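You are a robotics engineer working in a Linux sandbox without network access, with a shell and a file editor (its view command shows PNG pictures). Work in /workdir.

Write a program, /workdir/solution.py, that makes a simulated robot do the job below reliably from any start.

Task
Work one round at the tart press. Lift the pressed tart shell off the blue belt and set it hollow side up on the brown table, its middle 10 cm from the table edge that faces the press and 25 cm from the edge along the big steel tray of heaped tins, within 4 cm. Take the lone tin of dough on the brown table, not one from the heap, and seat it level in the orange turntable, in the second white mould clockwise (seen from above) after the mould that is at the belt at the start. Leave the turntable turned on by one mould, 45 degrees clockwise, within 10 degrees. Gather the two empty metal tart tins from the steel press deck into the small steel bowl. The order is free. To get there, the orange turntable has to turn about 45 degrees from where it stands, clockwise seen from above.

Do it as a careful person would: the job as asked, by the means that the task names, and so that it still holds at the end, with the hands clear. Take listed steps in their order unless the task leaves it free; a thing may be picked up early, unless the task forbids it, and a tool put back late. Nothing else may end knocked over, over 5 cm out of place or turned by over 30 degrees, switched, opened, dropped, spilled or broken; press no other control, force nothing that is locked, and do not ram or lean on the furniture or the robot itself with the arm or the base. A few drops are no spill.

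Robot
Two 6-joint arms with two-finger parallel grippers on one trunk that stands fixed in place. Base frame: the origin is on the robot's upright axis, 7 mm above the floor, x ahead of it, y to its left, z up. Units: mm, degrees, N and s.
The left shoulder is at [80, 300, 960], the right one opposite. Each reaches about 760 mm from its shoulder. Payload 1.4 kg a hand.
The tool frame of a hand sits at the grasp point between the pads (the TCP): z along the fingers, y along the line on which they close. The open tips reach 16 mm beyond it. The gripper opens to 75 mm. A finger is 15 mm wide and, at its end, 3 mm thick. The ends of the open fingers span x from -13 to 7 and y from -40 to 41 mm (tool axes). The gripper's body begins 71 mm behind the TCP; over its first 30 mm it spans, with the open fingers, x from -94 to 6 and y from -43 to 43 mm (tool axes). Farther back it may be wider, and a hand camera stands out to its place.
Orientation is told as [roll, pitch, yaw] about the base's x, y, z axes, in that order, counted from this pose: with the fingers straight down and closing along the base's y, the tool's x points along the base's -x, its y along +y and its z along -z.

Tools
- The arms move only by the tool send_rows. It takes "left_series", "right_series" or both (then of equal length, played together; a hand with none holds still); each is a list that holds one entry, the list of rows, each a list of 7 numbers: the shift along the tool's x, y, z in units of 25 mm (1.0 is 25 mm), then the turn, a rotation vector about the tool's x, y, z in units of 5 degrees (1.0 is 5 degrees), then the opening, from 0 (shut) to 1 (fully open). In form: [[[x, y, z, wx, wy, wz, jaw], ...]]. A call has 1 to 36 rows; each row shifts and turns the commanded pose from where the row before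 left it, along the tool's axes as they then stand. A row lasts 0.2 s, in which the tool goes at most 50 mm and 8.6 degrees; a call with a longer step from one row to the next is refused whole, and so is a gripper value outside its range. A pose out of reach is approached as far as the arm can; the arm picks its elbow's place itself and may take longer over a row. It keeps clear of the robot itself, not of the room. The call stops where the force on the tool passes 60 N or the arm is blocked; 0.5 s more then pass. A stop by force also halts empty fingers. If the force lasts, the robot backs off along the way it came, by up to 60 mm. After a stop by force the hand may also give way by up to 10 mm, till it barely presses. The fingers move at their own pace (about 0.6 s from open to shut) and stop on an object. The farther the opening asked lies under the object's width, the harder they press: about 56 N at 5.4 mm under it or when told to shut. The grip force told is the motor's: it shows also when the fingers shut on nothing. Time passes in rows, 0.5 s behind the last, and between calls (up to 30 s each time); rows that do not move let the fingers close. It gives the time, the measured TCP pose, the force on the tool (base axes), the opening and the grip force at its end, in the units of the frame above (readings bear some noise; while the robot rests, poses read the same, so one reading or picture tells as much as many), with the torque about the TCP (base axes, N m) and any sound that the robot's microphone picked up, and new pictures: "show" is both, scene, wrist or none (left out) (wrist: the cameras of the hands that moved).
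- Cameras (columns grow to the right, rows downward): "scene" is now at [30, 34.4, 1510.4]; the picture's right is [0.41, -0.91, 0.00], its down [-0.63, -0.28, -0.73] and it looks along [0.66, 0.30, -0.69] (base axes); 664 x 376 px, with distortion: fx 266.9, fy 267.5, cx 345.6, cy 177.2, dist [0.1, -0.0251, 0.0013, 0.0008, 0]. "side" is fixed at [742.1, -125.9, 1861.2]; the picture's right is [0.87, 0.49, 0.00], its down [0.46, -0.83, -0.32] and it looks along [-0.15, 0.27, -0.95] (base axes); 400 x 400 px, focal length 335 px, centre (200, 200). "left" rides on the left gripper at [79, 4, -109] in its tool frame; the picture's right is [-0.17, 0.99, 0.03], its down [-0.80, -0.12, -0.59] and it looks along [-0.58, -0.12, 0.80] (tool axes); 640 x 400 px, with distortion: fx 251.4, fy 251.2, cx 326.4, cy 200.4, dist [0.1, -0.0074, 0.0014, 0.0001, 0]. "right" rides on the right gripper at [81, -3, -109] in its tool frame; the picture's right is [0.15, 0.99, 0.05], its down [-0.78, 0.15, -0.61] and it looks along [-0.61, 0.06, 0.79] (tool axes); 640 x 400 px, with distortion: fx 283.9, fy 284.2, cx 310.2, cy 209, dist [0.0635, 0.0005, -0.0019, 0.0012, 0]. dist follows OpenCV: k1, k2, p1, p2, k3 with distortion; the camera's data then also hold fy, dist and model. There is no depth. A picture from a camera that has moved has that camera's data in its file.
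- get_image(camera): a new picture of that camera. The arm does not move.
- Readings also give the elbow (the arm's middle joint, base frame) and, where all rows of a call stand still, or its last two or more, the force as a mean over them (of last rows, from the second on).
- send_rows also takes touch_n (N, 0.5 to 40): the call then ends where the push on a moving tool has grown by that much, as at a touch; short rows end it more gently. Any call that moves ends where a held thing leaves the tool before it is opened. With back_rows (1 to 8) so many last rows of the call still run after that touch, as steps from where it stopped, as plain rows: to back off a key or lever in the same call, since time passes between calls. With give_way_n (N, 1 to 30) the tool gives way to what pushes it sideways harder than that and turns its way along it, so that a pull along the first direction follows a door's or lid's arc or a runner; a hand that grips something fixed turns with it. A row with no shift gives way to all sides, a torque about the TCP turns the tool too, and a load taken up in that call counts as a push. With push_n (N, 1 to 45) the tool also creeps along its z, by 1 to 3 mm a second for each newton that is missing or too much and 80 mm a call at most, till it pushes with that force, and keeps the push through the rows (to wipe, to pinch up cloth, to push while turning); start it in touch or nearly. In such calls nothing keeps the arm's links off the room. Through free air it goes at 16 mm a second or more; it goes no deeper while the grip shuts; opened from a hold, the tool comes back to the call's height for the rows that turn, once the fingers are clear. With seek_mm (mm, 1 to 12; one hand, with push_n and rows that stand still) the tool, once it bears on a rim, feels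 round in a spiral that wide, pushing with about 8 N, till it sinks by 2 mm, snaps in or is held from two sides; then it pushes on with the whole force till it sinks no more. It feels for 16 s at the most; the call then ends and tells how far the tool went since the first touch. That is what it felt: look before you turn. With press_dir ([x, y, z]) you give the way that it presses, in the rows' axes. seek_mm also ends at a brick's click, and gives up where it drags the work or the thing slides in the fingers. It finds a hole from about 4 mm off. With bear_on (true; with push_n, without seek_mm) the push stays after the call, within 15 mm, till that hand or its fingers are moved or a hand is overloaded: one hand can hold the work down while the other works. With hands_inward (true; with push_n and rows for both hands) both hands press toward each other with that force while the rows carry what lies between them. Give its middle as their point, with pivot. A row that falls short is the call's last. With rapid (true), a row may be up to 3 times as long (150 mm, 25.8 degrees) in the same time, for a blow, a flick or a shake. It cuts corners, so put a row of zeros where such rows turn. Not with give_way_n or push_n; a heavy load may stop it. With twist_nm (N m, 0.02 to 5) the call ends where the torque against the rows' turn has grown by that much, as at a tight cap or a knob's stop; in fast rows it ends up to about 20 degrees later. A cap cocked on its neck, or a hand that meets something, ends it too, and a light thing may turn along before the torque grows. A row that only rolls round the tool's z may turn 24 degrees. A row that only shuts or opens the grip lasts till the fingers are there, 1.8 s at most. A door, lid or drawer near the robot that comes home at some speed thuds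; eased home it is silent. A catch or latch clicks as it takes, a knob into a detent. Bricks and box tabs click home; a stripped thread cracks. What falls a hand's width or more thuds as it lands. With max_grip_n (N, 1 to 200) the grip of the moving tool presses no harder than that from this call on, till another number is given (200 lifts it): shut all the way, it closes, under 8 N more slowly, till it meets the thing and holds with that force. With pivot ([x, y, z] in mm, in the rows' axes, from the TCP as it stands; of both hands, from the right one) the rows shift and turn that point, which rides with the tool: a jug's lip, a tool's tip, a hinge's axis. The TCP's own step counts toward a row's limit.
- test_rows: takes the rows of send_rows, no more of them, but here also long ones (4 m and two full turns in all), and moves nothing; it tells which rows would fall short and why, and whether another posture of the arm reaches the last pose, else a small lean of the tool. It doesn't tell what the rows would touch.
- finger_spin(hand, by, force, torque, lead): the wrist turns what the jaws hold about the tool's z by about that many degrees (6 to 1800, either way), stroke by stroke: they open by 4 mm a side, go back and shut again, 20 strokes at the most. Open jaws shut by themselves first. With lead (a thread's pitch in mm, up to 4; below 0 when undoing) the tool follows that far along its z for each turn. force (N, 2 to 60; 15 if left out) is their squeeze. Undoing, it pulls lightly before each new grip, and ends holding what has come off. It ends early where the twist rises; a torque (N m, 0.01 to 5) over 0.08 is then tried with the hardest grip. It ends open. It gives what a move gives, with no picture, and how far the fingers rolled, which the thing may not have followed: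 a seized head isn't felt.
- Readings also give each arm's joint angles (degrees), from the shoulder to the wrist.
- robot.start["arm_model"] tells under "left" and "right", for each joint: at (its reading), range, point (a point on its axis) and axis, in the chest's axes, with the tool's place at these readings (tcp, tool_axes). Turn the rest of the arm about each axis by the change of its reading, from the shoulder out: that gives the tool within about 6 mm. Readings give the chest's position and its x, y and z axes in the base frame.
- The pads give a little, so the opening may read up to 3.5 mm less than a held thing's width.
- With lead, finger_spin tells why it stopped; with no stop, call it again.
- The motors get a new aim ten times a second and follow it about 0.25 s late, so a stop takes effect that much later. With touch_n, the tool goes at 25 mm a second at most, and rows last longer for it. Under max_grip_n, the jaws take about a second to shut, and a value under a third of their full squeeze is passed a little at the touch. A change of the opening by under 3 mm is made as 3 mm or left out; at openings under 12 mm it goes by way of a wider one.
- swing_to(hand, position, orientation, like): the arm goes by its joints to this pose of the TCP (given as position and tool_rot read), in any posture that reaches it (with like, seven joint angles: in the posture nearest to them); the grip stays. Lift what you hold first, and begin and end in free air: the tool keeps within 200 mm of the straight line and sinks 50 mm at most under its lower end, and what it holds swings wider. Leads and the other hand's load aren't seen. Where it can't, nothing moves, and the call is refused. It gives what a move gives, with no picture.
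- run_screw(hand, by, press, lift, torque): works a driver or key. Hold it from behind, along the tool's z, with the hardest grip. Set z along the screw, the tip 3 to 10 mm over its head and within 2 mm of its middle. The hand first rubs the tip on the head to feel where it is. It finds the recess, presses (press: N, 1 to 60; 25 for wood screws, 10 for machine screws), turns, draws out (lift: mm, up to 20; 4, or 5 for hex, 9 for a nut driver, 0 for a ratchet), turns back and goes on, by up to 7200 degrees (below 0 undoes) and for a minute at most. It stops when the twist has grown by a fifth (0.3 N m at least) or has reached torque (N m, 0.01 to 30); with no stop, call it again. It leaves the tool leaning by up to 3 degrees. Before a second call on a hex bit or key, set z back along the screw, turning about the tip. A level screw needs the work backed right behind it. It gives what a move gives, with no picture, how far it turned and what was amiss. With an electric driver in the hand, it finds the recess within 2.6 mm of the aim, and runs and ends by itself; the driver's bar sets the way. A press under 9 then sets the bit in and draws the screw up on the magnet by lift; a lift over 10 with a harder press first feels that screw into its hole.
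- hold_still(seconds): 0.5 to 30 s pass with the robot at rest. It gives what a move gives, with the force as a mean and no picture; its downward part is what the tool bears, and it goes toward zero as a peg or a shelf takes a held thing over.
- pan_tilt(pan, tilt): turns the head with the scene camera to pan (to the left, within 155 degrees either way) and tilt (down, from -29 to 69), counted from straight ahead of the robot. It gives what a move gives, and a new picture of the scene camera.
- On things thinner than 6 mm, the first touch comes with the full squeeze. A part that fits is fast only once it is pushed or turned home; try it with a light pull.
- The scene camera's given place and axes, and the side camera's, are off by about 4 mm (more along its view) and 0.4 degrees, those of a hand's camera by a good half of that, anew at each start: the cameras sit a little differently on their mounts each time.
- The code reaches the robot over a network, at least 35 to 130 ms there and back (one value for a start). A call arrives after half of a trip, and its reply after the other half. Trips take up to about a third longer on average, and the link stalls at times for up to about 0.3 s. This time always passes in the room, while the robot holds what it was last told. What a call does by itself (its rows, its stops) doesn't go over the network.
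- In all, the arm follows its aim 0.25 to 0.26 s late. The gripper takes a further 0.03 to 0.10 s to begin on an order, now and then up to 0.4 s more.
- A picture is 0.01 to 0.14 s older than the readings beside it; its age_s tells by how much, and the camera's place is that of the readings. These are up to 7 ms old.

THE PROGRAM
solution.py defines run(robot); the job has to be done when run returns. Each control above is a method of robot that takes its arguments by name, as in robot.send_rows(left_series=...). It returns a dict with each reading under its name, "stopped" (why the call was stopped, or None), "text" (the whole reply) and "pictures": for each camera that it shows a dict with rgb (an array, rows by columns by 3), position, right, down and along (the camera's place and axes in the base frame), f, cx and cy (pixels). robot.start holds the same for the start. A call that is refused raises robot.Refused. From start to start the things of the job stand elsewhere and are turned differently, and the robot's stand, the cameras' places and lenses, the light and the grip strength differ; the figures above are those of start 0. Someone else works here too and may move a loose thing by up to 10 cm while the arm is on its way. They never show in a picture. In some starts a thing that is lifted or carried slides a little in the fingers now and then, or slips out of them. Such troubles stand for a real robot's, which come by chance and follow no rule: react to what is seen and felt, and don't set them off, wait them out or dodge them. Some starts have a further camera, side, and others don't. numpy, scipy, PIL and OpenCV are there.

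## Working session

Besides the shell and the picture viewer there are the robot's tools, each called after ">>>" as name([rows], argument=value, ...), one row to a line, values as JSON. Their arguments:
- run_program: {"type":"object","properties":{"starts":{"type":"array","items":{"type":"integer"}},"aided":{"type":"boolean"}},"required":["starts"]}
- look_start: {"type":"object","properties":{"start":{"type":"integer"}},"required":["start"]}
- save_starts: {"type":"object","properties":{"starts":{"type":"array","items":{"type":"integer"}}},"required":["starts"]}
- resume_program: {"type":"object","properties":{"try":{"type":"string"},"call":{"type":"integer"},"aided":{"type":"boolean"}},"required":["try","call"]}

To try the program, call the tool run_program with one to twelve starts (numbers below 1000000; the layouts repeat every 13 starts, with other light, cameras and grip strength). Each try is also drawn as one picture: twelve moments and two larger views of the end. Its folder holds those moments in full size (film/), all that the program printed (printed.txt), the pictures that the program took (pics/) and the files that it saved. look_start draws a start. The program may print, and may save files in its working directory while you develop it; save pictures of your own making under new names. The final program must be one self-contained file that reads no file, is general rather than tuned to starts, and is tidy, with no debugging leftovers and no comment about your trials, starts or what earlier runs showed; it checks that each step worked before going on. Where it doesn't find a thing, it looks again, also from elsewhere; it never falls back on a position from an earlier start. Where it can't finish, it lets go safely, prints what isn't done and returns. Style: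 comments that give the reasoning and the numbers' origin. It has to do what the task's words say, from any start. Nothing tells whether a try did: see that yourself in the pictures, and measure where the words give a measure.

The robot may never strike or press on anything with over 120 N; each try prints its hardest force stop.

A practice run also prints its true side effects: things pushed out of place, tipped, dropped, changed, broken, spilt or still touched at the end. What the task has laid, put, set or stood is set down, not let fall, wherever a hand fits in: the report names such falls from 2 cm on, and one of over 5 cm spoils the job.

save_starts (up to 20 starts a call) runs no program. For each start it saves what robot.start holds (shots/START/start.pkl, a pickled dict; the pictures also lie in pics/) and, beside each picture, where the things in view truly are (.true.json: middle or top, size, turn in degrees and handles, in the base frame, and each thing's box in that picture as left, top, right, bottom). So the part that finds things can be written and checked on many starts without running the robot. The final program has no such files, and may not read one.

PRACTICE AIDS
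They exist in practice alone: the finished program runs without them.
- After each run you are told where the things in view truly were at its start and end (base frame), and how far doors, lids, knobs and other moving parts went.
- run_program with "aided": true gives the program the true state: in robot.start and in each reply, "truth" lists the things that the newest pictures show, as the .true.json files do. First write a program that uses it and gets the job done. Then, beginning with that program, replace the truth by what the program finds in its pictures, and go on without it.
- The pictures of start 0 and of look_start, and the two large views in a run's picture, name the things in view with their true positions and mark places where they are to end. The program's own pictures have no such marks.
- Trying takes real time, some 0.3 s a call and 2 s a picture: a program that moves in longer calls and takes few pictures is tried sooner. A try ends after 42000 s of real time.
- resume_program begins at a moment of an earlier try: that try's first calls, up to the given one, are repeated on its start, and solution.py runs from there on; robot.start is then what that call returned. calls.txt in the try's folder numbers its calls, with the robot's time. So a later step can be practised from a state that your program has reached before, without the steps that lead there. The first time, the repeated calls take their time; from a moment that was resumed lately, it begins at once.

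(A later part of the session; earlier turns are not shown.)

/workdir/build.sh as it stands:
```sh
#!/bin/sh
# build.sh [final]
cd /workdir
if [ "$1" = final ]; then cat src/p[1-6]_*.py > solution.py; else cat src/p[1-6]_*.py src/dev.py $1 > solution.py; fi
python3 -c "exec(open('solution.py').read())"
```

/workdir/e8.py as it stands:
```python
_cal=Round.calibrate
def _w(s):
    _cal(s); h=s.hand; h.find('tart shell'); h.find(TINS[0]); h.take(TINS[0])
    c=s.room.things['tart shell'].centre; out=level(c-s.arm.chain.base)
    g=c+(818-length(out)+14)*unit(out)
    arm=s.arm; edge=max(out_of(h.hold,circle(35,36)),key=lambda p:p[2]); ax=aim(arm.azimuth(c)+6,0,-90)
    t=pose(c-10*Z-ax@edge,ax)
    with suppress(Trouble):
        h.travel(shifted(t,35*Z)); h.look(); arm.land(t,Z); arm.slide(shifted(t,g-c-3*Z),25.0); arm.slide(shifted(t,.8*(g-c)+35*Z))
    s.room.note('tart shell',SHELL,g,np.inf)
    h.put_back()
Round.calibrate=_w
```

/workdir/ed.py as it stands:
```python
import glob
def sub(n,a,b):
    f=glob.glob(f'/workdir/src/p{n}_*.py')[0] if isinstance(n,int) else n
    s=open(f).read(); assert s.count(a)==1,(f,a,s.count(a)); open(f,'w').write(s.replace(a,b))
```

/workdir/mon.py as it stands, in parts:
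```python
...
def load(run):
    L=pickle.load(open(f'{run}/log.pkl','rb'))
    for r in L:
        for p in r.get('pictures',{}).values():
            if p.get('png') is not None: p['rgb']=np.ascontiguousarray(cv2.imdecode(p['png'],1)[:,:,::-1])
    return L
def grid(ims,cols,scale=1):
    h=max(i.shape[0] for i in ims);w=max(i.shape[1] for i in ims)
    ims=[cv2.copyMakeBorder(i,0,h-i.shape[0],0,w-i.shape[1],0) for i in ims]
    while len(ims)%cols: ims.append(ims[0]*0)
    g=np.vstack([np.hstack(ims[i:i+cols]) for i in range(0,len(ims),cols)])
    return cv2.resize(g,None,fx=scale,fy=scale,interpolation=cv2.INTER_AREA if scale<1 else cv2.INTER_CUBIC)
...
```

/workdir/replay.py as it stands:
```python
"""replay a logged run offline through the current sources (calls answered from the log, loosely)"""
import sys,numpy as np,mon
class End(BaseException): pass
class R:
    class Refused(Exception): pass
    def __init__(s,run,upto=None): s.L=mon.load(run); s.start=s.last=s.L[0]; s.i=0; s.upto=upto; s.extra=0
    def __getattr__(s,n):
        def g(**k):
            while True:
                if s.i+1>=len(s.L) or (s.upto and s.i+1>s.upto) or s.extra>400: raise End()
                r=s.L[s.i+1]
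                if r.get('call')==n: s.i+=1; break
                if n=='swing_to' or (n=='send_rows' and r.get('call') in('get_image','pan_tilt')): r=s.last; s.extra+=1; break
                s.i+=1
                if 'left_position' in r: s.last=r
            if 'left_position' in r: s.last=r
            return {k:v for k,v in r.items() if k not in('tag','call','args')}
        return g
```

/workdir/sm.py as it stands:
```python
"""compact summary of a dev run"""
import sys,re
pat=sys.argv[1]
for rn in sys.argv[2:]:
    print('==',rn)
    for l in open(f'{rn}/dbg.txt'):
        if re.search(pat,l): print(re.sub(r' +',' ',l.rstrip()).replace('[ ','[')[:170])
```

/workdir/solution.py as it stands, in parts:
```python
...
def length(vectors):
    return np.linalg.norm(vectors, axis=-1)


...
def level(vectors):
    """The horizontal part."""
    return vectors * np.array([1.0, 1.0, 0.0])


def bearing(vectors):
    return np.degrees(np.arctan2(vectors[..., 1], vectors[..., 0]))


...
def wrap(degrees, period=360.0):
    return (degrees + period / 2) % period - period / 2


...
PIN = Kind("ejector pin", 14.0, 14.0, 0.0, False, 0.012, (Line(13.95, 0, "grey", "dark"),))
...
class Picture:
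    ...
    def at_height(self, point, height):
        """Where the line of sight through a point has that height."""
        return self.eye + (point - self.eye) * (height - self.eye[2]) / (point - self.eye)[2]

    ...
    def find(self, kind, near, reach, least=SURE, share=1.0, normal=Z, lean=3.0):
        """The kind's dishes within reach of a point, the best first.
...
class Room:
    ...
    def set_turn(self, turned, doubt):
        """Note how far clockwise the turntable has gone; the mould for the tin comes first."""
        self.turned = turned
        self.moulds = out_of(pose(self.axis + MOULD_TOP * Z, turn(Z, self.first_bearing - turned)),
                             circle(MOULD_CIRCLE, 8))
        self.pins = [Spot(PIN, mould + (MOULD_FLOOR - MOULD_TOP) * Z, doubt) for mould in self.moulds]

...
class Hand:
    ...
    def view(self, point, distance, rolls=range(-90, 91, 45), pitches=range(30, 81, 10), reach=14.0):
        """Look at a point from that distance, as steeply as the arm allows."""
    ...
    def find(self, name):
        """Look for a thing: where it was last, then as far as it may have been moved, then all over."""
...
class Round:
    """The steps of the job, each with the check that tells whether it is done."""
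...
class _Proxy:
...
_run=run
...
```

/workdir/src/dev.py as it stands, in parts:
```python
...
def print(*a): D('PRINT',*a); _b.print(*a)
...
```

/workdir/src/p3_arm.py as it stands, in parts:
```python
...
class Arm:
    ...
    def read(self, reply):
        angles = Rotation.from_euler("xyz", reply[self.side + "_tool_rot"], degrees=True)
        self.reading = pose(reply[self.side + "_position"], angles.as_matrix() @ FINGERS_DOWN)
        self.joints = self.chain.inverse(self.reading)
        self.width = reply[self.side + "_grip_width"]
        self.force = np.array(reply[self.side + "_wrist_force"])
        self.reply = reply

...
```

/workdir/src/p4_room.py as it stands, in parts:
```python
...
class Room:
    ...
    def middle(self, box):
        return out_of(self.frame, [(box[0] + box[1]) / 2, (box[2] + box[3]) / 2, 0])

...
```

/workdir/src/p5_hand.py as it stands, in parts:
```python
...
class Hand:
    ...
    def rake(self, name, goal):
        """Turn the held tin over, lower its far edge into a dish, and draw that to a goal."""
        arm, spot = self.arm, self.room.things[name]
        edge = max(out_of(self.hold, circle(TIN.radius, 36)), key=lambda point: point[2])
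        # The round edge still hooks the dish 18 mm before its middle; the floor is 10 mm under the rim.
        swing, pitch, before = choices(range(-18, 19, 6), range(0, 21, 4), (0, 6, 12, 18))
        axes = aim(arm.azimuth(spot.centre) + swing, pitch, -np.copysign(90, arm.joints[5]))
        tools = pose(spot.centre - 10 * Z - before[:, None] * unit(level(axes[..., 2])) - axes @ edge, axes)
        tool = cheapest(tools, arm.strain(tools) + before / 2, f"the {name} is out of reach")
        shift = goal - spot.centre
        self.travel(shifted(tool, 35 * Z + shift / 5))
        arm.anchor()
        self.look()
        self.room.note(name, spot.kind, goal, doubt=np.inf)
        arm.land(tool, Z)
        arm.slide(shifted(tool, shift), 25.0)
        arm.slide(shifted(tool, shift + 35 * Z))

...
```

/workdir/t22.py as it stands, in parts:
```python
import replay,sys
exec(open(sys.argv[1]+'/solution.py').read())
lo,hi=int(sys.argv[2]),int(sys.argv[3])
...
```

```bash
cd /workdir && python3 mon.py runs/021_start33 2 .9 79:l 82:l && cp tmp/a.png tmp/b.png && python3 mon.py runs/021_start34 2 .9 75:l 78:l && python3 -c "
import cv2,numpy as np
cv2.imwrite('tmp/a.png',np.vstack([cv2.imread('tmp/b.png'),cv2.imread('tmp/a.png')]))"; grep -E '^\[(7[0-9]|8[0-9]|9[01])\]' runs/021_start33/dbg.txt | cut -c1-150; grep -E '^\[(7[3-9]|8[0-7])\]' runs/021_start34/dbg.txt | cut -c1-150
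```

```text
[70]  look tin[4.9_-4.4_-6.4]
[70]  spot first empty tin 15 [ 166.5 -171.1   11.5] s 0.75 lean 6 el 40 true-est [  1.7 -11.2  -7.4] tilt 0
[72]   settle 1 [-0.1 -0.9  2.1] F [-6.  -0.9  5.5]
[72]   land 2 [-0.1 -0.9  2.1] F [-6.  -0.9  5.5]
[73]   jaws (10, 15) 10.90 0.20
[76]   settle 2 [1.7 0.4 2.2] F [-1.6  0.4  1. ]
[76]   land 3 [1.7 0.4 2.2] F [-1.6  0.4  1. ]
[77]   jaws (0, 15) 3.80 18.60
[79]  look 
[79]   hold [-1.  21.1 31.4] [ -0.   74.3 -66.9] w 3.50 true-est [  1.2 -12.4  -8.5] tilt 9
[82]  look shell[-1.7_-1.2_0.9]
[82]   hold [-1.  21.1 31.4] [ -0.   74.3 -66.9] w 2.60 true-est [  1.5 -14.5  -0.5] tilt 127
[85]   settle 2 [0.7 0.5 3.2] F [-4.9  0.   1.6]
[85]   land 3 [0.7 0.5 3.2] F [-4.9  0.   1.6]
[89]  look 
[89]   hold [-1.  21.1 31.4] [ -0.   74.3 -66.9] w 2.60 true-est [ -2.6 -16.6  -2.3] tilt 96
[89]  spot bowl 15 [ 527.4 -324.    61.3] s 0.91 lean 1 el 39 true-est [ -3.3 -12.7 -10.2] tilt 0
[89] release at [ 489.8 -321.7   74.1] pitch 39 swing -16 roll 98 elbow 27 rim [ 0.   0.  10.2] tilt 3
[91]  look 
[91]   hold [-1.  21.1 31.4] [ -0.   74.3 -66.9] w 2.60 true-est [ -5.3 -12.3  -7.2] tilt 10
[91]  spot bowl 15 [ 527.7 -321.7   61.3] s 0.88 lean 1 el 36 true-est [ -5.2 -14.2 -10.2] tilt 0
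[91] release at [ 490.1 -319.4   74.1] pitch 39 swing -16 roll 98 elbow 26 rim [0.  0.  9.4] tilt 3
[73]   jaws (0, 15) 2.60 18.90
[75]  look tin[3._-2.7_-0.4]
[75]   hold [-1.  21.1 31.4] [ -0.   74.3 -66.9] w 2.60 true-est [ 4.9  5.  -5.4] tilt 10
[78]  look 
[78]   hold [-1.  21.1 31.4] [ -0.   74.3 -66.9] w 2.60 true-est [12.   8.9  2.7] tilt 136
[81]   settle 2 [0.7 0.4 3.1] F [ 6.1 -1.4 -1.2]
[81]   land 3 [0.7 0.4 3.1] F [ 6.1 -1.4 -1.2]
[85]  look 
[85]   hold [-1.  21.1 31.4] [ -0.   74.3 -66.9] w 2.60 true-est [13.2  3.4 -2.5] tilt 96
[85]  spot bowl 15 [ 567.9 -378.3   62.3] s 0.88 lean 1 el 39 true-est [ 6.5  7.2 -8.7] tilt 0
[85] release at [ 532.7 -365.1   73.4] pitch 27 swing -32 roll 109 elbow 26 rim [ 0.   0.  17.5] tilt 15
[87]  look bowl[-0.2_4.5_2.9]
[87]   hold [-1.  21.1 31.4] [ -0.   74.3 -66.9] w 2.60 true-est [ 6.5  0.5 -7.8] tilt 16
[87]  spot bowl 15 [ 565.2 -376.4   62.4] s 0.81 lean 0 el 38 true-est [ 6.9  3.9 -8.8] tilt 0
[87] release at [ 530.  -363.3   73.4] pitch 27 swing -32 roll 110 elbow 29 rim [ 0.   0.  15.6] tilt 15
```

View /workdir/tmp/a.png

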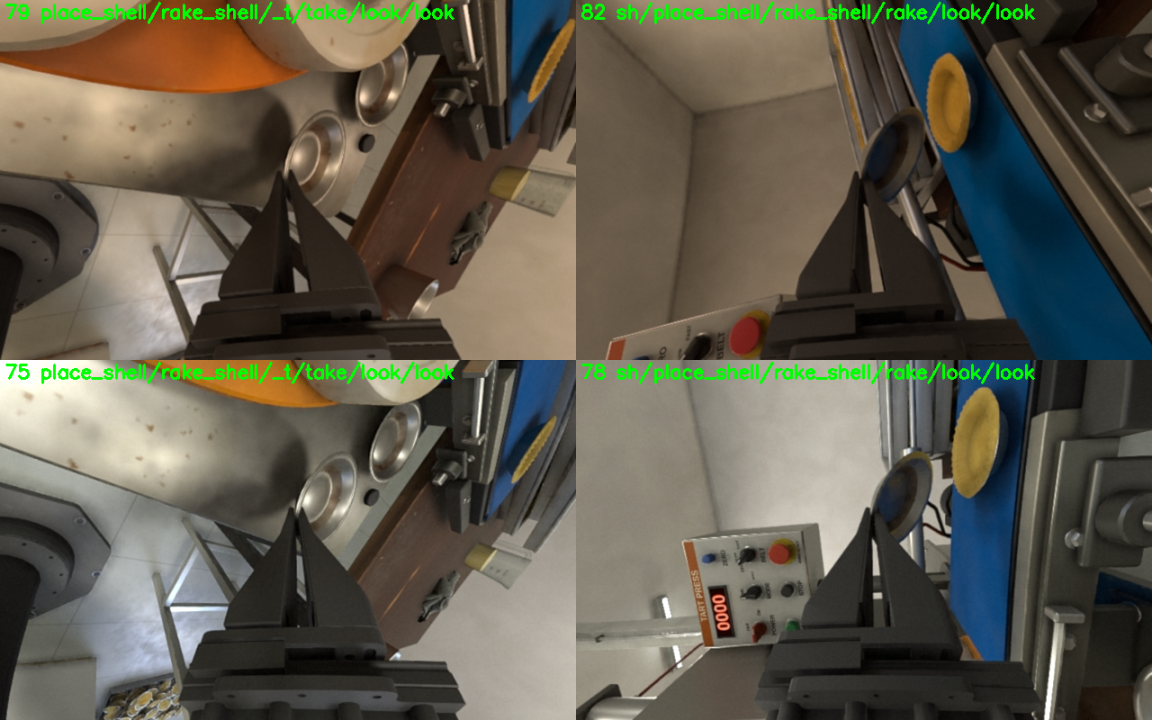

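```bash
cd /workdir && python3 - <<'E'
from ed import sub
sub(5,'''        # The round edge still hooks the dish 18 mm before its middle; the floor is 10 mm under the rim.
''','''        # The round edge still hooks the dish 18 mm before its middle. The floor is
        # 10 mm under the rim; aimed 6 mm deeper, the soft arm rests on it with under 3 N.
''')
sub(5,'spot.centre - 10 * Z - before','spot.centre - 16 * Z - before')
sub('e8.py','c-10*Z-ax@edge','c-17*Z-ax@edge')
E
./build.sh e8.py
```

```text
(no output)
```

>>> run_program(starts=[33,34], aided=true)

```text
start 33: the program ran to its end; ended at 315 s after 175 calls; force stops 0; side effects: none; picture: runs/022_start33/film.png
truly, at the start (base frame, mm): tart shell middle [806.0, 235.0, 857.0], turned -135.0 degrees; brown table top [763.0, -74.0, 792.0], turned -135.0 degrees; tin of dough middle [692.0, 67.0, 799.0], turned -58.0 degrees; front mould top [450.0, 405.0, 849.0], turned -135.0 degrees; orange turntable middle [540.0, 506.0, 833.0], turned to -0.0 degrees (shut 0.0, open 360.0); browned tart tin middle [537.0, 265.0, 799.0], turned -135.0 degrees; small steel bowl middle [681.0, -99.0, 822.0], turned -53.0 degrees; browned tart tin middle [637.0, 276.0, 799.0], turned -60.0 degrees; tin of dough middle [437.0, -298.0, 840.0], turned -104.0 degrees; tin of dough middle [381.0, -321.0, 825.0], turned 50.0 degrees; tin of dough middle [408.0, -269.0, 820.0], turned -54.0 degrees; tin of dough middle [378.0, -287.0, 804.0], turned -173.0 degrees; tin of dough middle [417.0, -360.0, 824.0], turned 90.0 degrees; tin of dough middle [452.0, -304.0, 815.0], turned 7.0 degrees; tin of dough middle [426.0, -349.0, 804.0], turned -142.0 degrees; tin of dough middle [330.0, -294.0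, 809.0], turned 120.0 degrees
truly, at the end (base frame, mm): tart shell middle [716.0, 47.0, 799.0], turned -138.0 degrees; brown table top [763.0, -74.0, 792.0], turned -135.0 degrees; tin of dough middle [406.0, 507.0, 856.0], turned -66.0 degrees; front mould top [405.0, 507.0, 849.0], turned 177.0 degrees; orange turntable middle [540.0, 506.0, 833.0], turned to 48.5 degrees (shut 0.0, open 360.0); browned tart tin middle [679.0, -98.0, 803.0], turned 161.0 degrees; small steel bowl middle [679.0, -98.0, 822.0], turned -53.0 degrees; browned tart tin middle [679.0, -98.0, 807.0], turned -127.0 degrees; tin of dough middle [437.0, -298.0, 840.0], turned -104.0 degrees; tin of dough middle [381.0, -321.0, 825.0], turned 50.0 degrees; tin of dough middle [408.0, -269.0, 820.0], turned -54.0 degrees; tin of dough middle [378.0, -287.0, 804.0], turned -173.0 degrees; tin of dough middle [417.0, -360.0, 824.0], turned 90.0 degrees; tin of dough middle [452.0, -304.0, 815.0], turned 7.0 degrees; tin of dough middle [426.0, -349.0, 804.0], turned -142.0 degrees; tin of dough middle [330.0, -294.0, 809.0], turned 120.0 degrees
truly, parts that move: orange turntable turns from 0 (shut) to 360 (open) degrees: -0 at the start, -0 to 48.5 on the way, 48.5 at the end; third ejector pin slides from 0 (shut) to 14 (open) mm: -0 at the start, -0 to -0 on the way, -0 at the end; second ejector pin slides from 0 (shut) to 14 (open) mm: -0 at the start, -0 to -0 on the way, -0 at the end; first ejector pin slides from 0 (shut) to 14 (open) mm: -0 at the start, -0 to -0 on the way, -0 at the end
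The round is done.

start 34: the program ran to its end; ended at 389 s after 225 calls; force stops 0; side effects: shell on the floor; shell was dropped, not set down; picture: runs/022_start34/film.png
truly, at the start (base frame, mm): tart shell middle [816.0, 228.0, 875.0], turned -146.0 degrees; brown table top [753.0, -81.0, 810.0], turned -139.0 degrees; tin of dough middle [679.0, 54.0, 817.0], turned -83.0 degrees; front mould top [475.0, 420.0, 867.0], turned -139.0 degrees; orange turntable middle [572.0, 514.0, 850.0], turned to -0.0 degrees (shut 0.0, open 360.0); browned tart tin middle [552.0, 273.0, 816.0], turned -139.0 degrees; small steel bowl middle [659.0, -163.0, 840.0], turned 148.0 degrees; browned tart tin middle [653.0, 277.0, 816.0], turned -64.0 degrees; tin of dough middle [354.0, -299.0, 843.0], turned 46.0 degrees; tin of dough middle [305.0, -268.0, 827.0], turned 116.0 degrees; tin of dough middle [282.0, -249.0, 833.0], turned -76.0 degrees; tin of dough middle [294.0, -324.0, 808.0], turned -1.0 degrees; tin of dough middle [353.0, -266.0, 822.0], turned -177.0 degrees; tin of dough middle [300.0, -322.0, 793.0], turned 65.0 degrees; tin of dough middle [387.0, -341.0, 842.0], turned 86.0 degrees; tin of dough middle [340.0, -381.0, 837.0], turned 134.0 degrees
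truly, at the end (base frame, mm): tart shell middle [445.0, 143.0, 17.0], turned 8.0 degrees; brown table top [753.0, -81.0, 810.0], turned -139.0 degrees; tin of dough middle [437.0, 516.0, 874.0], turned -89.0 degrees; front mould top [437.0, 516.0, 867.0], turned 176.0 degrees; orange turntable middle [572.0, 514.0, 850.0], turned to 44.9 degrees (shut 0.0, open 360.0); browned tart tin middle [659.0, -162.0, 820.0], turned 158.0 degrees; small steel bowl middle [659.0, -162.0, 840.0], turned 150.0 degrees; browned tart tin middle [659.0, -162.0, 824.0], turned -130.0 degrees; tin of dough middle [354.0, -299.0, 843.0], turned 46.0 degrees; tin of dough middle [305.0, -268.0, 827.0], turned 116.0 degrees; tin of dough middle [282.0, -249.0, 833.0], turned -76.0 degrees; tin of dough middle [294.0, -324.0, 808.0], turned -1.0 degrees; tin of dough middle [353.0, -266.0, 822.0], turned -177.0 degrees; tin of dough middle [300.0, -322.0, 793.0], turned 65.0 degrees; tin of dough middle [387.0, -341.0, 842.0], turned 86.0 degrees; tin of dough middle [340.0, -381.0, 837.0], turned 134.0 degrees
truly, parts that move: orange turntable turns from 0 (shut) to 360 (open) degrees: -0 at the start, -0 to 44.9 on the way, 44.9 at the end; third ejector pin slides from 0 (shut) to 14 (open) mm: -0 at the start, -0 to -0 on the way, -0 at the end; second ejector pin slides from 0 (shut) to 14 (open) mm: -0 at the start, -0 to -0 on the way, -0 at the end; fourth ejector pin slides from 0 (shut) to 14 (open) mm: -0 at the start, -0 to -0 on the way, -0 at the end
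Trouble: the turntable is not turned on without the tin in its mould.
Trouble: the left arm stopped: stopped in row 11 (left hand): the held thing left the tool; the commanded pose is now the measured one.
Trouble: the tart shell is nowhere to be seen.
Trouble: the tart shell is nowhere to be seen.
Not done: set the tart shell on the table.
```

```bash
cd /workdir && python3 sm.py 'tart shell|jaws \(0, (20|4)\)|Trouble' runs/022_start33 | tail -n +3| cut -c1-130;  awk -F'[][]' '$2>=44' runs/022_start34/dbg.txt | grep -v 'settle\| look \|empty tin\|bowl' | cut -c1-130 | head -64
```

```text
[18] spot tart shell 15 [377.9 -3.3 72.4] s 0.96 lean 2 el 40 true-est [2.8 -11.5 -10.3] tilt 3
[57] jaws (0, 20) 67.80 16.00
[92] spot tart shell 400 [383.1 0.2 71.1] s 0.95 lean 2 el 38 true-est [0.7 -12.4 -9. ] tilt 3
[94] spot tart shell 150 [383.3 -1.2 72. ] s 0.95 lean 1 el 39 true-est [1.6 -11.2 -9.9] tilt 3
[94] grip tart shell at [351.4 -21.9 75.4] pitch 31 swing -6 roll 90 elbow 31
[97] spot tart shell 15 [381.4 2.1 72.2] s 0.95 lean 2 el 36 true-est [0.5 -14.9 -10.1] tilt 3
[99] spot tart shell 15 [381.6 2.3 71.9] s 0.93 lean 2 el 25 true-est [0.3 -14.9 -9.8] tilt 3
[105] jaws (0, 4) 5.80 6.30
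[118] spot tart shell 15 [449.1 -196.4 14.6] s 0.96 lean 2 el 46 true-est [-2. -12.2 -10.5] tilt 0
[174] spot tart shell 15 [449.2 -198.3 14.2] s 0.97 lean 1 el 49 true-est [-0.7 -10.8 -10.1] tilt 0
[44] release at [ 138.8 -201.    20.1] pitch 42 swing -0 roll 87 elbow 118 rim [0.  0.  2.3] tilt 0
[49]   land 2 [ 1.8 -0.1  1. ] F [-1.9 -1.1  0.6]
[50]   jaws (14,) 14.30 0.00
[54]  spot tin of dough 15 [ 415.1 -221.4   12.7] s 0.95 lean 1 el 56 true-est [ 6.8  6.  -5.8] tilt 0
[54] grip tin of dough at [ 410.4 -223.7   14.2] pitch 35 swing 0 roll 2 elbow 46
[57]  spot tin of dough 15 [ 412.2 -218.4   13.1] s 0.92 lean 1 el 20 true-est [ 6.5  1.9 -6.2] tilt 0
[64]   land 1 [-0.5  0.6  1.7] F [-3.5  1.1  0.6]
[65]   jaws (0, 20) 69.10 18.00
[67]   hold [-2.  0.  5.] [-81.9   0.  -57.4] w 69.10 true-est [ 6.5  2.1 -9.6] tilt 1
[67] release at [   3.3 -139.6   86.9] pitch 35 swing 0 roll 2 elbow 118 rim [ 0.   0.  15.7] tilt 0
[69]   hold [-2.  0.  5.] [-81.9   0.  -57.4] w 69.10 true-est [  7.7   4.9 -10.1] tilt 1
[69] release at [   3.3 -139.6   86.9] pitch 35 swing 0 roll 2 elbow 118 rim [ 0.   0.  15.7] tilt 0
[72]   land 1 [-1.1 -1.  -1.5] F [0.1 0.5 1.9]
[73]   jaws (75.0,) 75.00 0.10
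[77]  spot tin of dough 15 [   7.3 -135.2   68.9] s 0.89 lean 1 el 71 true-est [ 2.8  6.3 -5.1] tilt 0
[77] turned 0.00
[93]  spot tin of dough 15 [-90.7 -99.4  69.6] s 0.88 lean 2 el 72 true-est [ 1.4  4.7 -5.8] tilt 0
[97]  spot tin of dough 15 [-91.9 -99.8  69.4] s 0.87 lean 0 el 45 true-est [ 2.5  4.  -5.5] tilt 0
[97] PRINT Trouble: the turntable is not turned on without the tin in its mould.
[102]  spot tart shell 15 NONE true-est [-57.    9.9  -4.3] tilt 3
[102]  spot tart shell 130 [386.7  -0.7  70.8] s 0.80 lean 3 el 38 true-est [ 8.8  5.9 -5.7] tilt 3
[102] grip tart shell at [355.6 -22.8  75.1] pitch 29 swing -6 roll 93 elbow 25
[105]  spot tart shell 15 [386.4   1.4  71.3] s 0.91 lean 2 el 30 true-est [ 7.4  4.3 -6.3] tilt 3
[107]  spot tart shell 15 [385.3   1.2  70.4] s 0.87 lean 2 el 23 true-est [ 8.3  3.6 -5.3] tilt 3
[108]   land 1 [-0.5 -0.2  2.3] F [-16.    2.2   0.7]
[109]   jaws (12, 4) 11.20 0.00
[110]   land 1 [-1.4  1.7  0.9] F [-10.7   0.5  -0.8]
[111]   jaws (0, 4) 5.30 6.90
[113]   hold [-1.  24.2 28. ] [ -0.   65.6 -75.5] w 5.30 true-est [ 12.9   4.  -11.4] tilt 15
[113] release at [ 412.4 -217.2   21.3] pitch 49 swing -0 roll 88 elbow 33 rim [-18.5   7.5   2.5] tilt 0
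[114]    TEXT work/accomplish/place_shell/travel ['heard: thud', 'stopped in row 11 (left hand): the held thing left the tool; the
[114] PRINT Trouble: the left arm stopped: stopped in row 11 (left hand): the held thing left the tool; the commanded pose is now 
[119]  spot tart shell 15 NONE true-est [-260.2  104.4 -806.4] tilt 0
[119]  spot tart shell 130 NONE true-est [-260.2  104.4 -806.4] tilt 0
[123]  spot tart shell 400 NONE true-est [-205.1    1.9 -792.9] tilt 0
[125]  spot tart shell 150 NONE true-est [-260.2  104.4 -806.4] tilt 0
[127]  spot tart shell 150 NONE true-est [-370.2  104.4 -806.4] tilt 0
[129]  spot tart shell 150 NONE true-est [-260.2   -5.6 -806.4] tilt 0
[131]  spot tart shell 150 NONE true-est [-150.2  104.4 -806.4] tilt 0
[133]  spot tart shell 150 NONE true-est [-260.2  214.4 -806.4] tilt 0
[133] PRINT Trouble: the tart shell is nowhere to be seen.
[146]   land 3 [-4.7  0.7  1.7] F [-1.2 -1.7  3.4]
[147]   jaws (10, 15) 9.90 0.00
[151]   land 4 [-2.7  0.2  1.2] F [1.5 0.  2.1]
[152]   jaws (0, 15) 2.40 18.30
[154]   hold [-1.  21.1 31.4] [ -0.   74.3 -66.9] w 2.40 true-est [ 5.2  4.7 -6.4] tilt 8
[154] release at [ 528.7 -364.4   73.4] pitch 27 swing -32 roll 110 elbow 31 rim [ 0.   0.  17.5] tilt 15
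[156]   hold [-3.9 19.6 28.3] [-13.   69.1 -71.1] w 2.40 true-est [11.4  0.5 -5.5] tilt 17
[156] release at [ 529.4 -363.3   74.4] pitch 27 swing -32 roll 99 elbow 26 rim [ 0.7  4.9 18.3] tilt 18
[159]   land 1 [-0.6  1.6  1.4] F [-4.9  4.3  1.3]
[160]   jaws (14,) 14.30 0.10
[174]   land 2 [-1.7 -0.1  1.3] F [-9.3  1.1  4.1]
[175]   jaws (10, 15) 9.50 0.00
[177]   land 2 [ 0.2 -0.7  1.3] F [-0.2  0.6  1. ]
[178]   jaws (0, 15) 3.30 18.40
[181]   hold [-1.  21.1 31.4] [ -0.   74.3 -66.9] w 2.40 true-est [ 4.9  5.2 -6.2] tilt 8
[181] release at [ 530.1 -362.4   73.4] pitch 27 swing -32 roll 109 elbow 31 rim [ 0.   0.  17.5] tilt 15
[183]   hold [-2.9 19.9 28.5] [-12.4  69.5 -70.8] w 2.40 true-est [11.3  1.  -6.4] tilt 18
[183] release at [ 529.2 -363.5   74.4] pitch 27 swing -32 roll 99 elbow 28 rim [ 0.7  4.9 18.4] tilt 18
[186]   land 1 [ 0.3  2.  -0.2] F [1.7 1.7 0.3]
[187]   jaws (14,) 14.30 0.00
[194]  spot tin of dough 15 [-92.  -99.7  70. ] s 0.88 lean 4 el 72 true-est [ 2.5  3.8 -6.1] tilt 0
[196]  spot tin of dough 15 [-91.2 -99.6  69.7] s 0.87 lean 1 el 45 true-est [ 1.8  4.4 -5.9] tilt 0
[203]  spot tin of dough 15 [-89.7 -99.9  69.9] s 0.89 lean 2 el 71 true-est [ 1.1  5.7 -6. ] tilt 0
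```

```bash
cd /workdir && grep -E '^\[(9[2-7]|19[2-9]|20[0-9])\]' runs/022_start34/dbg.txt | cut -c1-190; cat > t34.py <<'E'
import mon,sys,cv2,numpy as np,re
ims=[]
for rn in sys.argv[1:]:
    L=mon.load(rn); txt=open(rn+'/dbg.txt').read()
    for i,r in enumerate(L):
        if r['tag'].endswith('place_shell/take/look/look') or r['tag'].endswith('place_shell/_t/take/look/look'):
            g=[m for m in re.findall(r'\[(\d+)\] grip tart shell.*pitch (\d+).*elbow (\d+)',txt) if int(m[0])<i][-1]
            im=r['pictures']['left']['rgb'][90:250,270:430,::-1].copy(); im=cv2.resize(im,None,fx=1.5,fy=1.5,interpolation=cv2.INTER_CUBIC)
            cv2.putText(im,f"{rn[5:8]}_{rn.split('start')[1]} w{L[i-1]['left_grip_width']} p{g[1]} e{g[2]}",(3,15),0,.55,(0,255,0),2); ims.append(im)
cv2.imwrite('tmp/a.png',mon.grid(ims,6,1))
E
python3 t34.py runs/012* runs/013* runs/016* runs/017_start30 runs/021* runs/022*
```

```text
[93]  look 
[93]  spot tin of dough 15 [-90.7 -99.4  69.6] s 0.88 lean 2 el 72 true-est [ 1.4  4.7 -5.8] tilt 0
[95]  look dough[1.7_-1.4_-6.2]
[97]  look pin[-3.4_4.3_-0.6] pin[4.9_5.9_-0.1] dough[1.1_1.8_-3.6]
[97]  spot tin of dough 15 [-91.9 -99.8  69.4] s 0.87 lean 0 el 45 true-est [ 2.5  4.  -5.5] tilt 0
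[97] PRINT Trouble: the turntable is not turned on without the tin in its mould.
[192]  spot second empty tin 160 NONE true-est [  6.8   4.7 -47.1] tilt 0
[194]  look pin[-3.5_3.3_-3.1] dough[2.2_-2.2_-10._]
[194]  spot tin of dough 15 [-92.  -99.7  70. ] s 0.88 lean 4 el 72 true-est [ 2.5  3.8 -6.1] tilt 0
[196]  look pin[-2.6_3.9_-0.4] pin[6.1_6.4_-0.2] dough[2.4_0.4_-2.8]
[196]  spot tin of dough 15 [-91.2 -99.6  69.7] s 0.87 lean 1 el 45 true-est [ 1.8  4.4 -5.9] tilt 0
[198]   settle 0 [ 1.3 -1.1 -0. ] F [-6.9 -5.7 -3.1]
[203]  look dough[1.7_-1.8_-3.4]
[203]  spot tin of dough 15 [-89.7 -99.9  69.9] s 0.89 lean 2 el 71 true-est [ 1.1  5.7 -6. ] tilt 0
[205]  look dough[0.7_-0.6_-3.2]
[205] turned 42.66
[207]  look 
[207]  spot tart shell 15 NONE true-est [-260.2  104.4 -806.4] tilt 0
[207]  spot tart shell 130 NONE true-est [-260.2  104.4 -806.4] tilt 0
```

View /workdir/tmp/a.png

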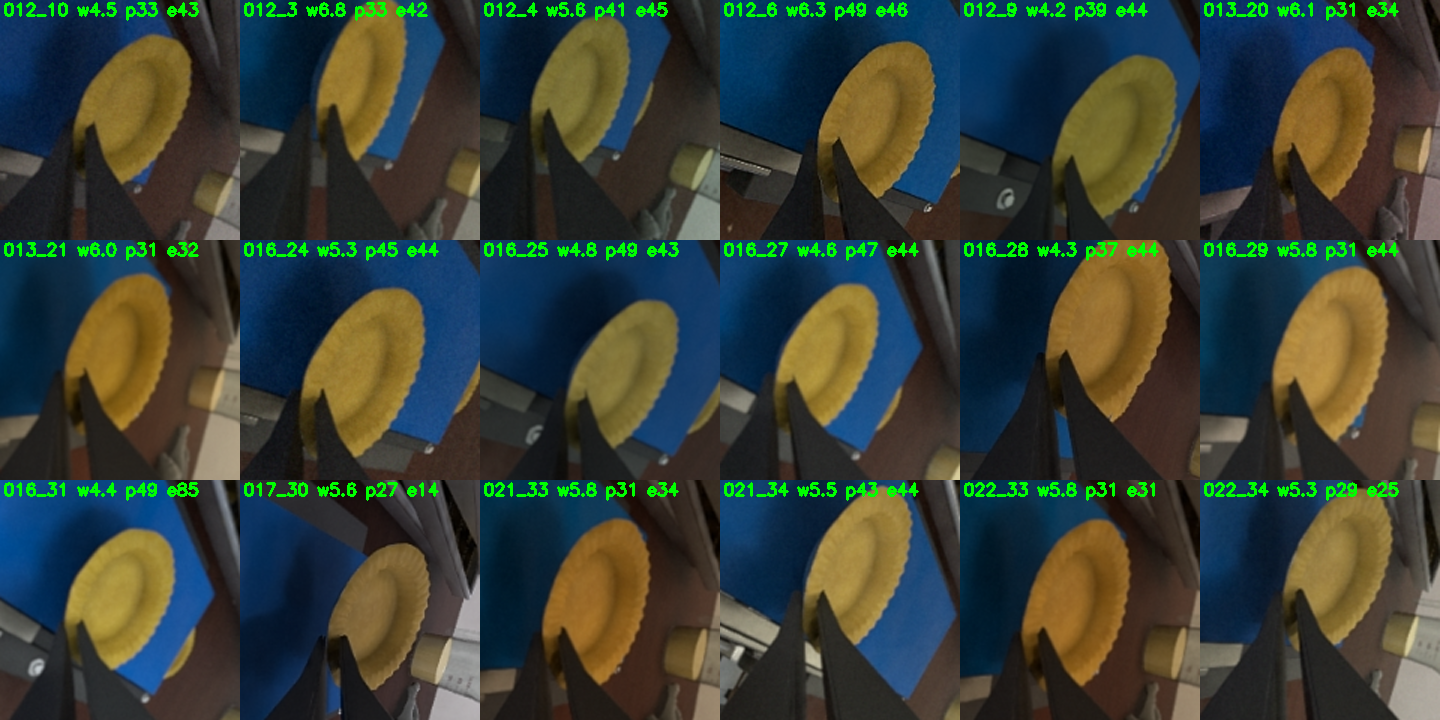

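```bash
cd /workdir && python3 - <<'E'
import mon,numpy as np
np.set_printoptions(precision=1,suppress=True,linewidth=200)
for rn,ix in (('022_start34',(111,112,114)),('017_start33',(67,68,70))):
  L=mon.load('runs/'+rn)
  for i in ix:
    r=L[i]; print(i,r['tag'][-20:],r['time'],r['left_position'],r['left_tool_rot'],r['left_grip_width'],r['left_grasp_force'],r['left_wrist_force'], len(r['args']['left_series'][0]))
  rows=np.array(r['args']['left_series'][0]); print(np.linalg.norm(rows[:,:3],axis=1)*25,np.linalg.norm(rows[:,3:6],axis=1)*5)
E
ls runs/022_start34 runs/022_start34/film; sed -n 113,117p runs/022_start34/calls.txt | cut -c1-200; python3 mon.py runs/022_start34 2 1 93:l 95:l
```

```text
111 _shell/take/set_jaws 197.3 [794.5, 230.8, 887.6] [61.2, 0.6, -103.7] 5.3 6.9 [-10.0, 1.9, 1.5] 8
112 /take/lift_off/slide 199.0 [792.7, 230.8, 900.5] [59.7, 0.4, -103.7] 5.3 7.8 [1.5, -0.5, -2.3] 6
114 h/place_shell/travel 202.3 [680.3, 57.0, 883.2] [41.7, 0.0, -113.9] 0.0 28.7 [0.3, 0.6, -0.3] 12
[14.3 14.9 28.7 28.7 28.7 28.7 28.7 28.7 22.  28.7 17.2  7.2] [1.3 2.1 3.  3.  3.  3.  3.  2.9 2.1 0.  0.  0. ]
67 _dough/take/set_jaws 130.7 [686.6, 71.6, 802.4] [-0.6, -55.2, -18.1] 67.2 8.3 [-6.6, 1.9, 1.1] 8
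68 /take/lift_off/slide 132.5 [685.2, 73.0, 819.5] [-0.6, -54.2, -18.1] 67.2 8.9 [1.7, -1.2, -2.8] 6
70 sh/seat_dough/travel 135.0 [616.9, 163.2, 880.4] [0.2, -53.3, -9.0] 50.6 0.1 [-1.1, 0.3, -2.1] 18
[ 8.7 28.5 19.9 28.5 28.5 28.5 28.5 28.5 28.5 28.5 28.5 28.5 28.5 28.5 28.5 28.5 17.1  7.1] [1.5 0.  1.2 2.5 2.5 2.5 2.5 2.5 2.5 2.5 2.5 2.5 2.5 2.5 2.5 2.5 1.5 0.6]
runs/022_start34:
calls.txt
dbg.txt
film
film.png
log.pkl
pics
printed.txt
solution.py

runs/022_start34/film:
00_0s.png
01_25s.png
02_47s.png
03_74s.png
04_102s.png
05_128s.png
06_152s.png
07_193s.png
08_230s.png
09_286s.png
10_337s.png
11_389s.png
113 199.1 s get_image
114 202.3 s send_rows
115 204.3 s send_rows
116 205.4 s send_rows
117 206.2 s swing_to
```

View /workdir/tmp/a.png

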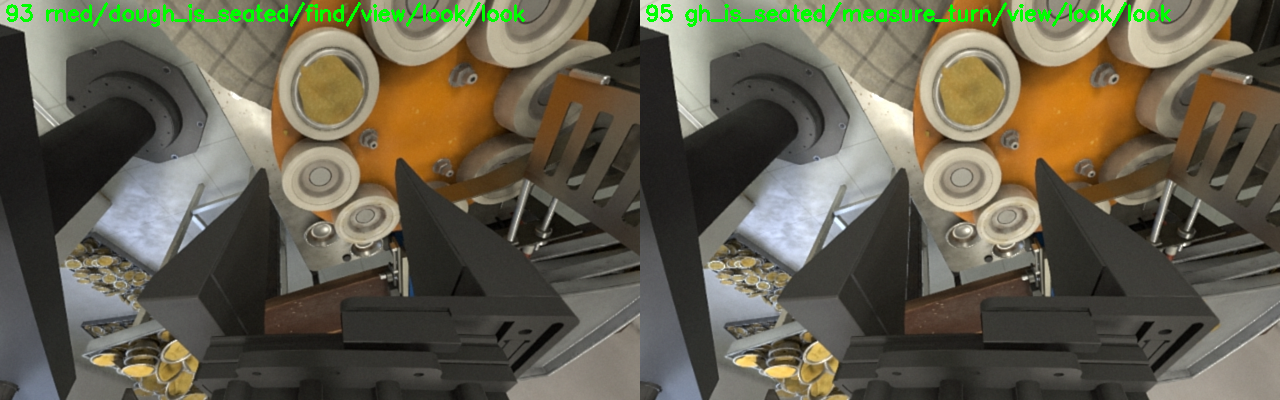

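```bash
cd /workdir && python3 - <<'E'
import mon,numpy as np
L=mon.load('runs/022_start34'); rows=L[114]['args']['left_series'][0]
open('solution.py','w').write(f'''
import numpy as np, cv2
rows=np.array({rows})
def run(robot):
    ims=[]
    for k,row in enumerate(rows):
        r=robot.send_rows(left_series=[[(row*[.25,.25,.25,.25,.25,.25,1]).tolist()]*4],show="wrist")
        print(k+1,r["time"],r["left_position"],r["left_grip_width"],r["left_grasp_force"],r["stopped"])
        ims.append(np.asarray(r["pictures"]["left"]["rgb"])[70:230,280:420,::-1])
        if r["stopped"]: break
    cv2.imwrite("m.png",np.hstack(ims))
''')
E
cat smoke.py
```

```text
"""dry run against a fake robot: kinematics ideal, pictures from a log (only to catch crashes)"""
import replay,sys
exec(open('solution.py').read())
rr=replay.R(sys.argv[1])
try: _run(_Proxy(rr))
except replay.End: pass
_b.print('reached',rr.i,'of',len(rr.L))
if len(sys.argv)>2: _b.print('\n'.join(l[:200] for l in _TXT if int(l[1:l.index(']')])>=int(sys.argv[2])))
```

>>> resume_program(try="022_start34", call=113, aided=true)

```text
start 34: the program ran to its end; ended at 209 s after 6 calls; force stops 0; side effects: shell was dropped, not set down; tart shell was let fall 6 cm into its place; picture: runs/023_start34/film.png
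truly, at the start (base frame, mm): tart shell middle [816.0, 228.0, 875.0], turned -146.0 degrees; brown table top [753.0, -81.0, 810.0], turned -139.0 degrees; tin of dough middle [679.0, 54.0, 817.0], turned -83.0 degrees; front mould top [475.0, 420.0, 867.0], turned -139.0 degrees; orange turntable middle [572.0, 514.0, 850.0], turned to -0.0 degrees (shut 0.0, open 360.0); browned tart tin middle [552.0, 273.0, 816.0], turned -139.0 degrees; small steel bowl middle [659.0, -163.0, 840.0], turned 148.0 degrees; browned tart tin middle [653.0, 277.0, 816.0], turned -64.0 degrees; tin of dough middle [354.0, -299.0, 843.0], turned 46.0 degrees; tin of dough middle [305.0, -268.0, 827.0], turned 116.0 degrees; tin of dough middle [282.0, -249.0, 833.0], turned -76.0 degrees; tin of dough middle [294.0, -324.0, 808.0], turned -1.0 degrees; tin of dough middle [353.0, -266.0, 822.0], turned -177.0 degrees; tin of dough middle [300.0, -322.0, 793.0], turned 65.0 degrees; tin of dough middle [387.0, -341.0, 842.0], turned 86.0 degrees; tin of dough middle [340.0, -381.0, 837.0], turned 134.0 degrees
truly, at the end (base frame, mm): tart shell middle [733.0, 101.0, 817.0], turned -173.0 degrees; brown table top [753.0, -81.0, 810.0], turned -139.0 degrees; tin of dough middle [437.0, 516.0, 874.0], turned -89.0 degrees; front mould top [437.0, 516.0, 867.0], turned 176.0 degrees; orange turntable middle [572.0, 514.0, 850.0], turned to 44.9 degrees (shut 0.0, open 360.0); browned tart tin middle [555.0, 280.0, 816.0], turned -139.0 degrees; small steel bowl middle [659.0, -163.0, 840.0], turned 148.0 degrees; browned tart tin middle [653.0, 277.0, 816.0], turned -64.0 degrees; tin of dough middle [354.0, -299.0, 843.0], turned 46.0 degrees; tin of dough middle [305.0,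 -268.0, 827.0], turned 116.0 degrees; tin of dough middle [282.0, -249.0, 833.0], turned -76.0 degrees; tin of dough middle [294.0, -324.0, 808.0], turned -1.0 degrees; tin of dough middle [353.0, -266.0, 822.0], turned -177.0 degrees; tin of dough middle [300.0, -322.0, 793.0], turned 65.0 degrees; tin of dough middle [387.0, -341.0, 842.0], turned 86.0 degrees; tin of dough middle [340.0, -381.0, 837.0], turned 134.0 degrees
truly, parts that move: orange turntable turns from 0 (shut) to 360 (open) degrees: -0 at the start, -0 to 44.9 on the way, 44.9 at the end; third ejector pin slides from 0 (shut) to 14 (open) mm: -0 at the start, -0 to -0 on the way, -0 at the end; second ejector pin slides from 0 (shut) to 14 (open) mm: -0 at the start, -0 to -0 on the way, -0 at the end
1 200.4 [790.7, 231.1, 898.0] 5.3 7.4 None
2 201.9 [782.7, 221.2, 895.2] 5.3 7.4 None
3 203.3 [767.0, 196.9, 898.0] 5.3 7.8 None
4 204.6 [750.7, 173.4, 893.4] 5.3 7.4 None
5 206.0 [734.7, 147.4, 894.7] 5.3 6.7 None
6 208.7 [719.9, 125.6, 897.3] 0.0 22.8 stopped in row 4 (left hand): the held thing left the tool; the commanded pose is now the measured one
```

```bash
cd /workdir && python3 -c "
import cv2
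im=cv2.imread('runs/023_start34/m.png'); cv2.imwrite('tmp/a.png',cv2.resize(im,None,fx=1.7,fy=1.7,interpolation=cv2.INTER_CUBIC))"; cat replay.py
```

```text
"""replay a logged run offline through the current sources (calls answered from the log, loosely)"""
import sys,numpy as np,mon
class End(BaseException): pass
class R:
    class Refused(Exception): pass
    def __init__(s,run,upto=None): s.L=mon.load(run); s.start=s.last=s.L[0]; s.i=0; s.upto=upto; s.extra=0
    def __getattr__(s,n):
        def g(**k):
            while True:
                if s.i+1>=len(s.L) or (s.upto and s.i+1>s.upto) or s.extra>400: raise End()
                r=s.L[s.i+1]
                if r.get('call')==n: s.i+=1; break
                if n=='swing_to' or (n=='send_rows' and r.get('call') in('get_image','pan_tilt')): r=s.last; s.extra+=1; break
                s.i+=1
                if 'left_position' in r: s.last=r
            if 'left_position' in r: s.last=r
            return {k:v for k,v in r.items() if k not in('tag','call','args')}
        return g
```

View /workdir/tmp/a.png

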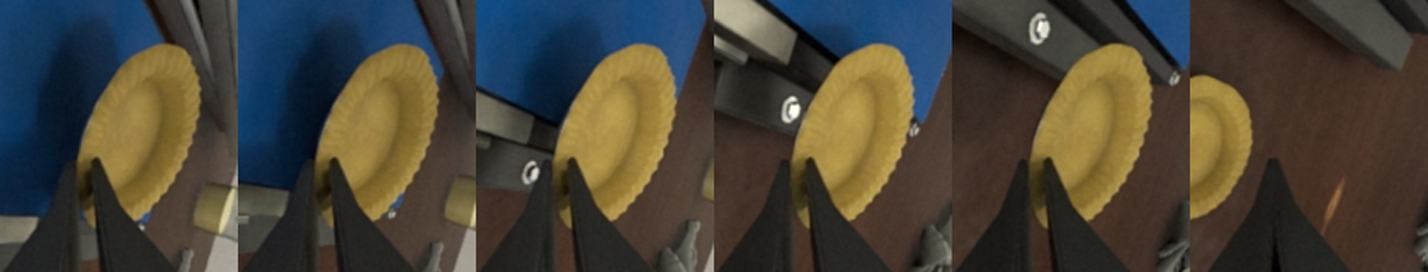

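```bash
cd /workdir && cat > t35.py <<'E'
import replay,sys,re
rn=sys.argv[1]
exec(open(rn+'/solution.py').read())
print=lambda *a:None
_mt=Round.measure_turn
def mt(self,tin):
    room=self.room; spoke=level(tin.centre-room.axis)
    room.set_turn(wrap(room.first_bearing - bearing(spoke)), doubt=np.inf)
    picture=self.hand.view(room.moulds[0],240)
    s=[(k,pin,seen) for k,pin in enumerate(room.pins) for seen in picture.find(PIN,pin.centre,35)[:1]]
    f=lambda pin,c: round(room.turned+wrap(bearing(pin.centre-room.axis)-bearing(c-room.axis)),1)
    tr=[t for r in rr.L[rr.i:] for t in r.get('truth',[]) if t['name']=='orange turntable']
    _b.print(rn[5:],'tin',round(room.turned,1),'r',round(length(spoke),1),[(k,float(f(p,x.centre)),float(f(p,picture.at_height(x.centre,p.centre[2])))) for k,p,x in s],{k:v for k,v in tr[0].items() if k not in('name','centre','box','size','handles','range','yaw','tilt')} if tr else '')
    raise replay.End()
Round.measure_turn=mt
rr=replay.R(rn)
try: _run(_Proxy(rr))
except replay.End: pass
E
ls -d runs/016* runs/021* runs/022* runs/015* | xargs -P4 -n1 python3 t35.py 2>&1 | cut -c1-220
```

```text
016_start24 tin 44.5 r 135.2 [(1, 45.1, 45.2)] 
016_start25 tin 46.4 r 138.5 [(1, 45.3, 46.2), (6, 46.6, 46.8), (7, 45.8, 46.2)] 
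016_start28 tin 44.7 r 136.3 [(1, 43.7, 44.6), (2, 43.2, 45.1), (6, 45.3, 45.5)] 
016_start27 tin 45.2 r 135.5 [(6, 44.9, 45.3), (7, 44.9, 45.9)] 
016_start29 tin 47.5 r 135.3 [(1, 48.6, 48.8), (2, 45.9, 48.9)] 
016_start31 tin 45.8 r 132.5 [(1, 46.2, 46.5), (2, 45.5, 47.3), (6, 48.0, 49.4), (7, 46.2, 48.1)] 
016_start30 tin 45.2 r 134.7 [(1, 45.7, 45.9), (2, 44.1, 46.4), (6, 45.7, 46.8), (7, 45.4, 45.9)] 
021_start33 tin 45.1 r 139.3 [(6, 45.9, 46.1), (7, 45.0, 45.6)] {'moves': 'turns', 'axis': [0.0, 0.0, -1.0], 'pivot': [540.0, 506.0, 822.0], 'now': 45.4, 'shut_open': [0.0, 360.0]}
021_start34 tin 45.5 r 133.3 [(1, 45.4, 46.1), (2, 42.6, 45.9)] {'moves': 'turns', 'axis': [0.0, 0.0, -1.0], 'pivot': [572.0, 514.0, 840.0], 'now': 46.0, 'shut_open': [0.0, 360.0]}
022_start33 tin 48.6 r 134.5 [(6, 48.8, 49.1), (7, 48.3, 48.9)] {'moves': 'turns', 'axis': [0.0, 0.0, -1.0], 'pivot': [540.0, 506.0, 822.0], 'now': 48.5, 'shut_open': [0.0, 360.0]}
022_start34 tin 44.7 r 134.6 [(1, 43.5, 44.6), (2, 41.1, 45.4)] {'moves': 'turns', 'axis': [0.0, 0.0, -1.0], 'pivot': [572.0, 514.0, 840.0], 'now': 44.9, 'shut_open': [0.0, 360.0]}
```

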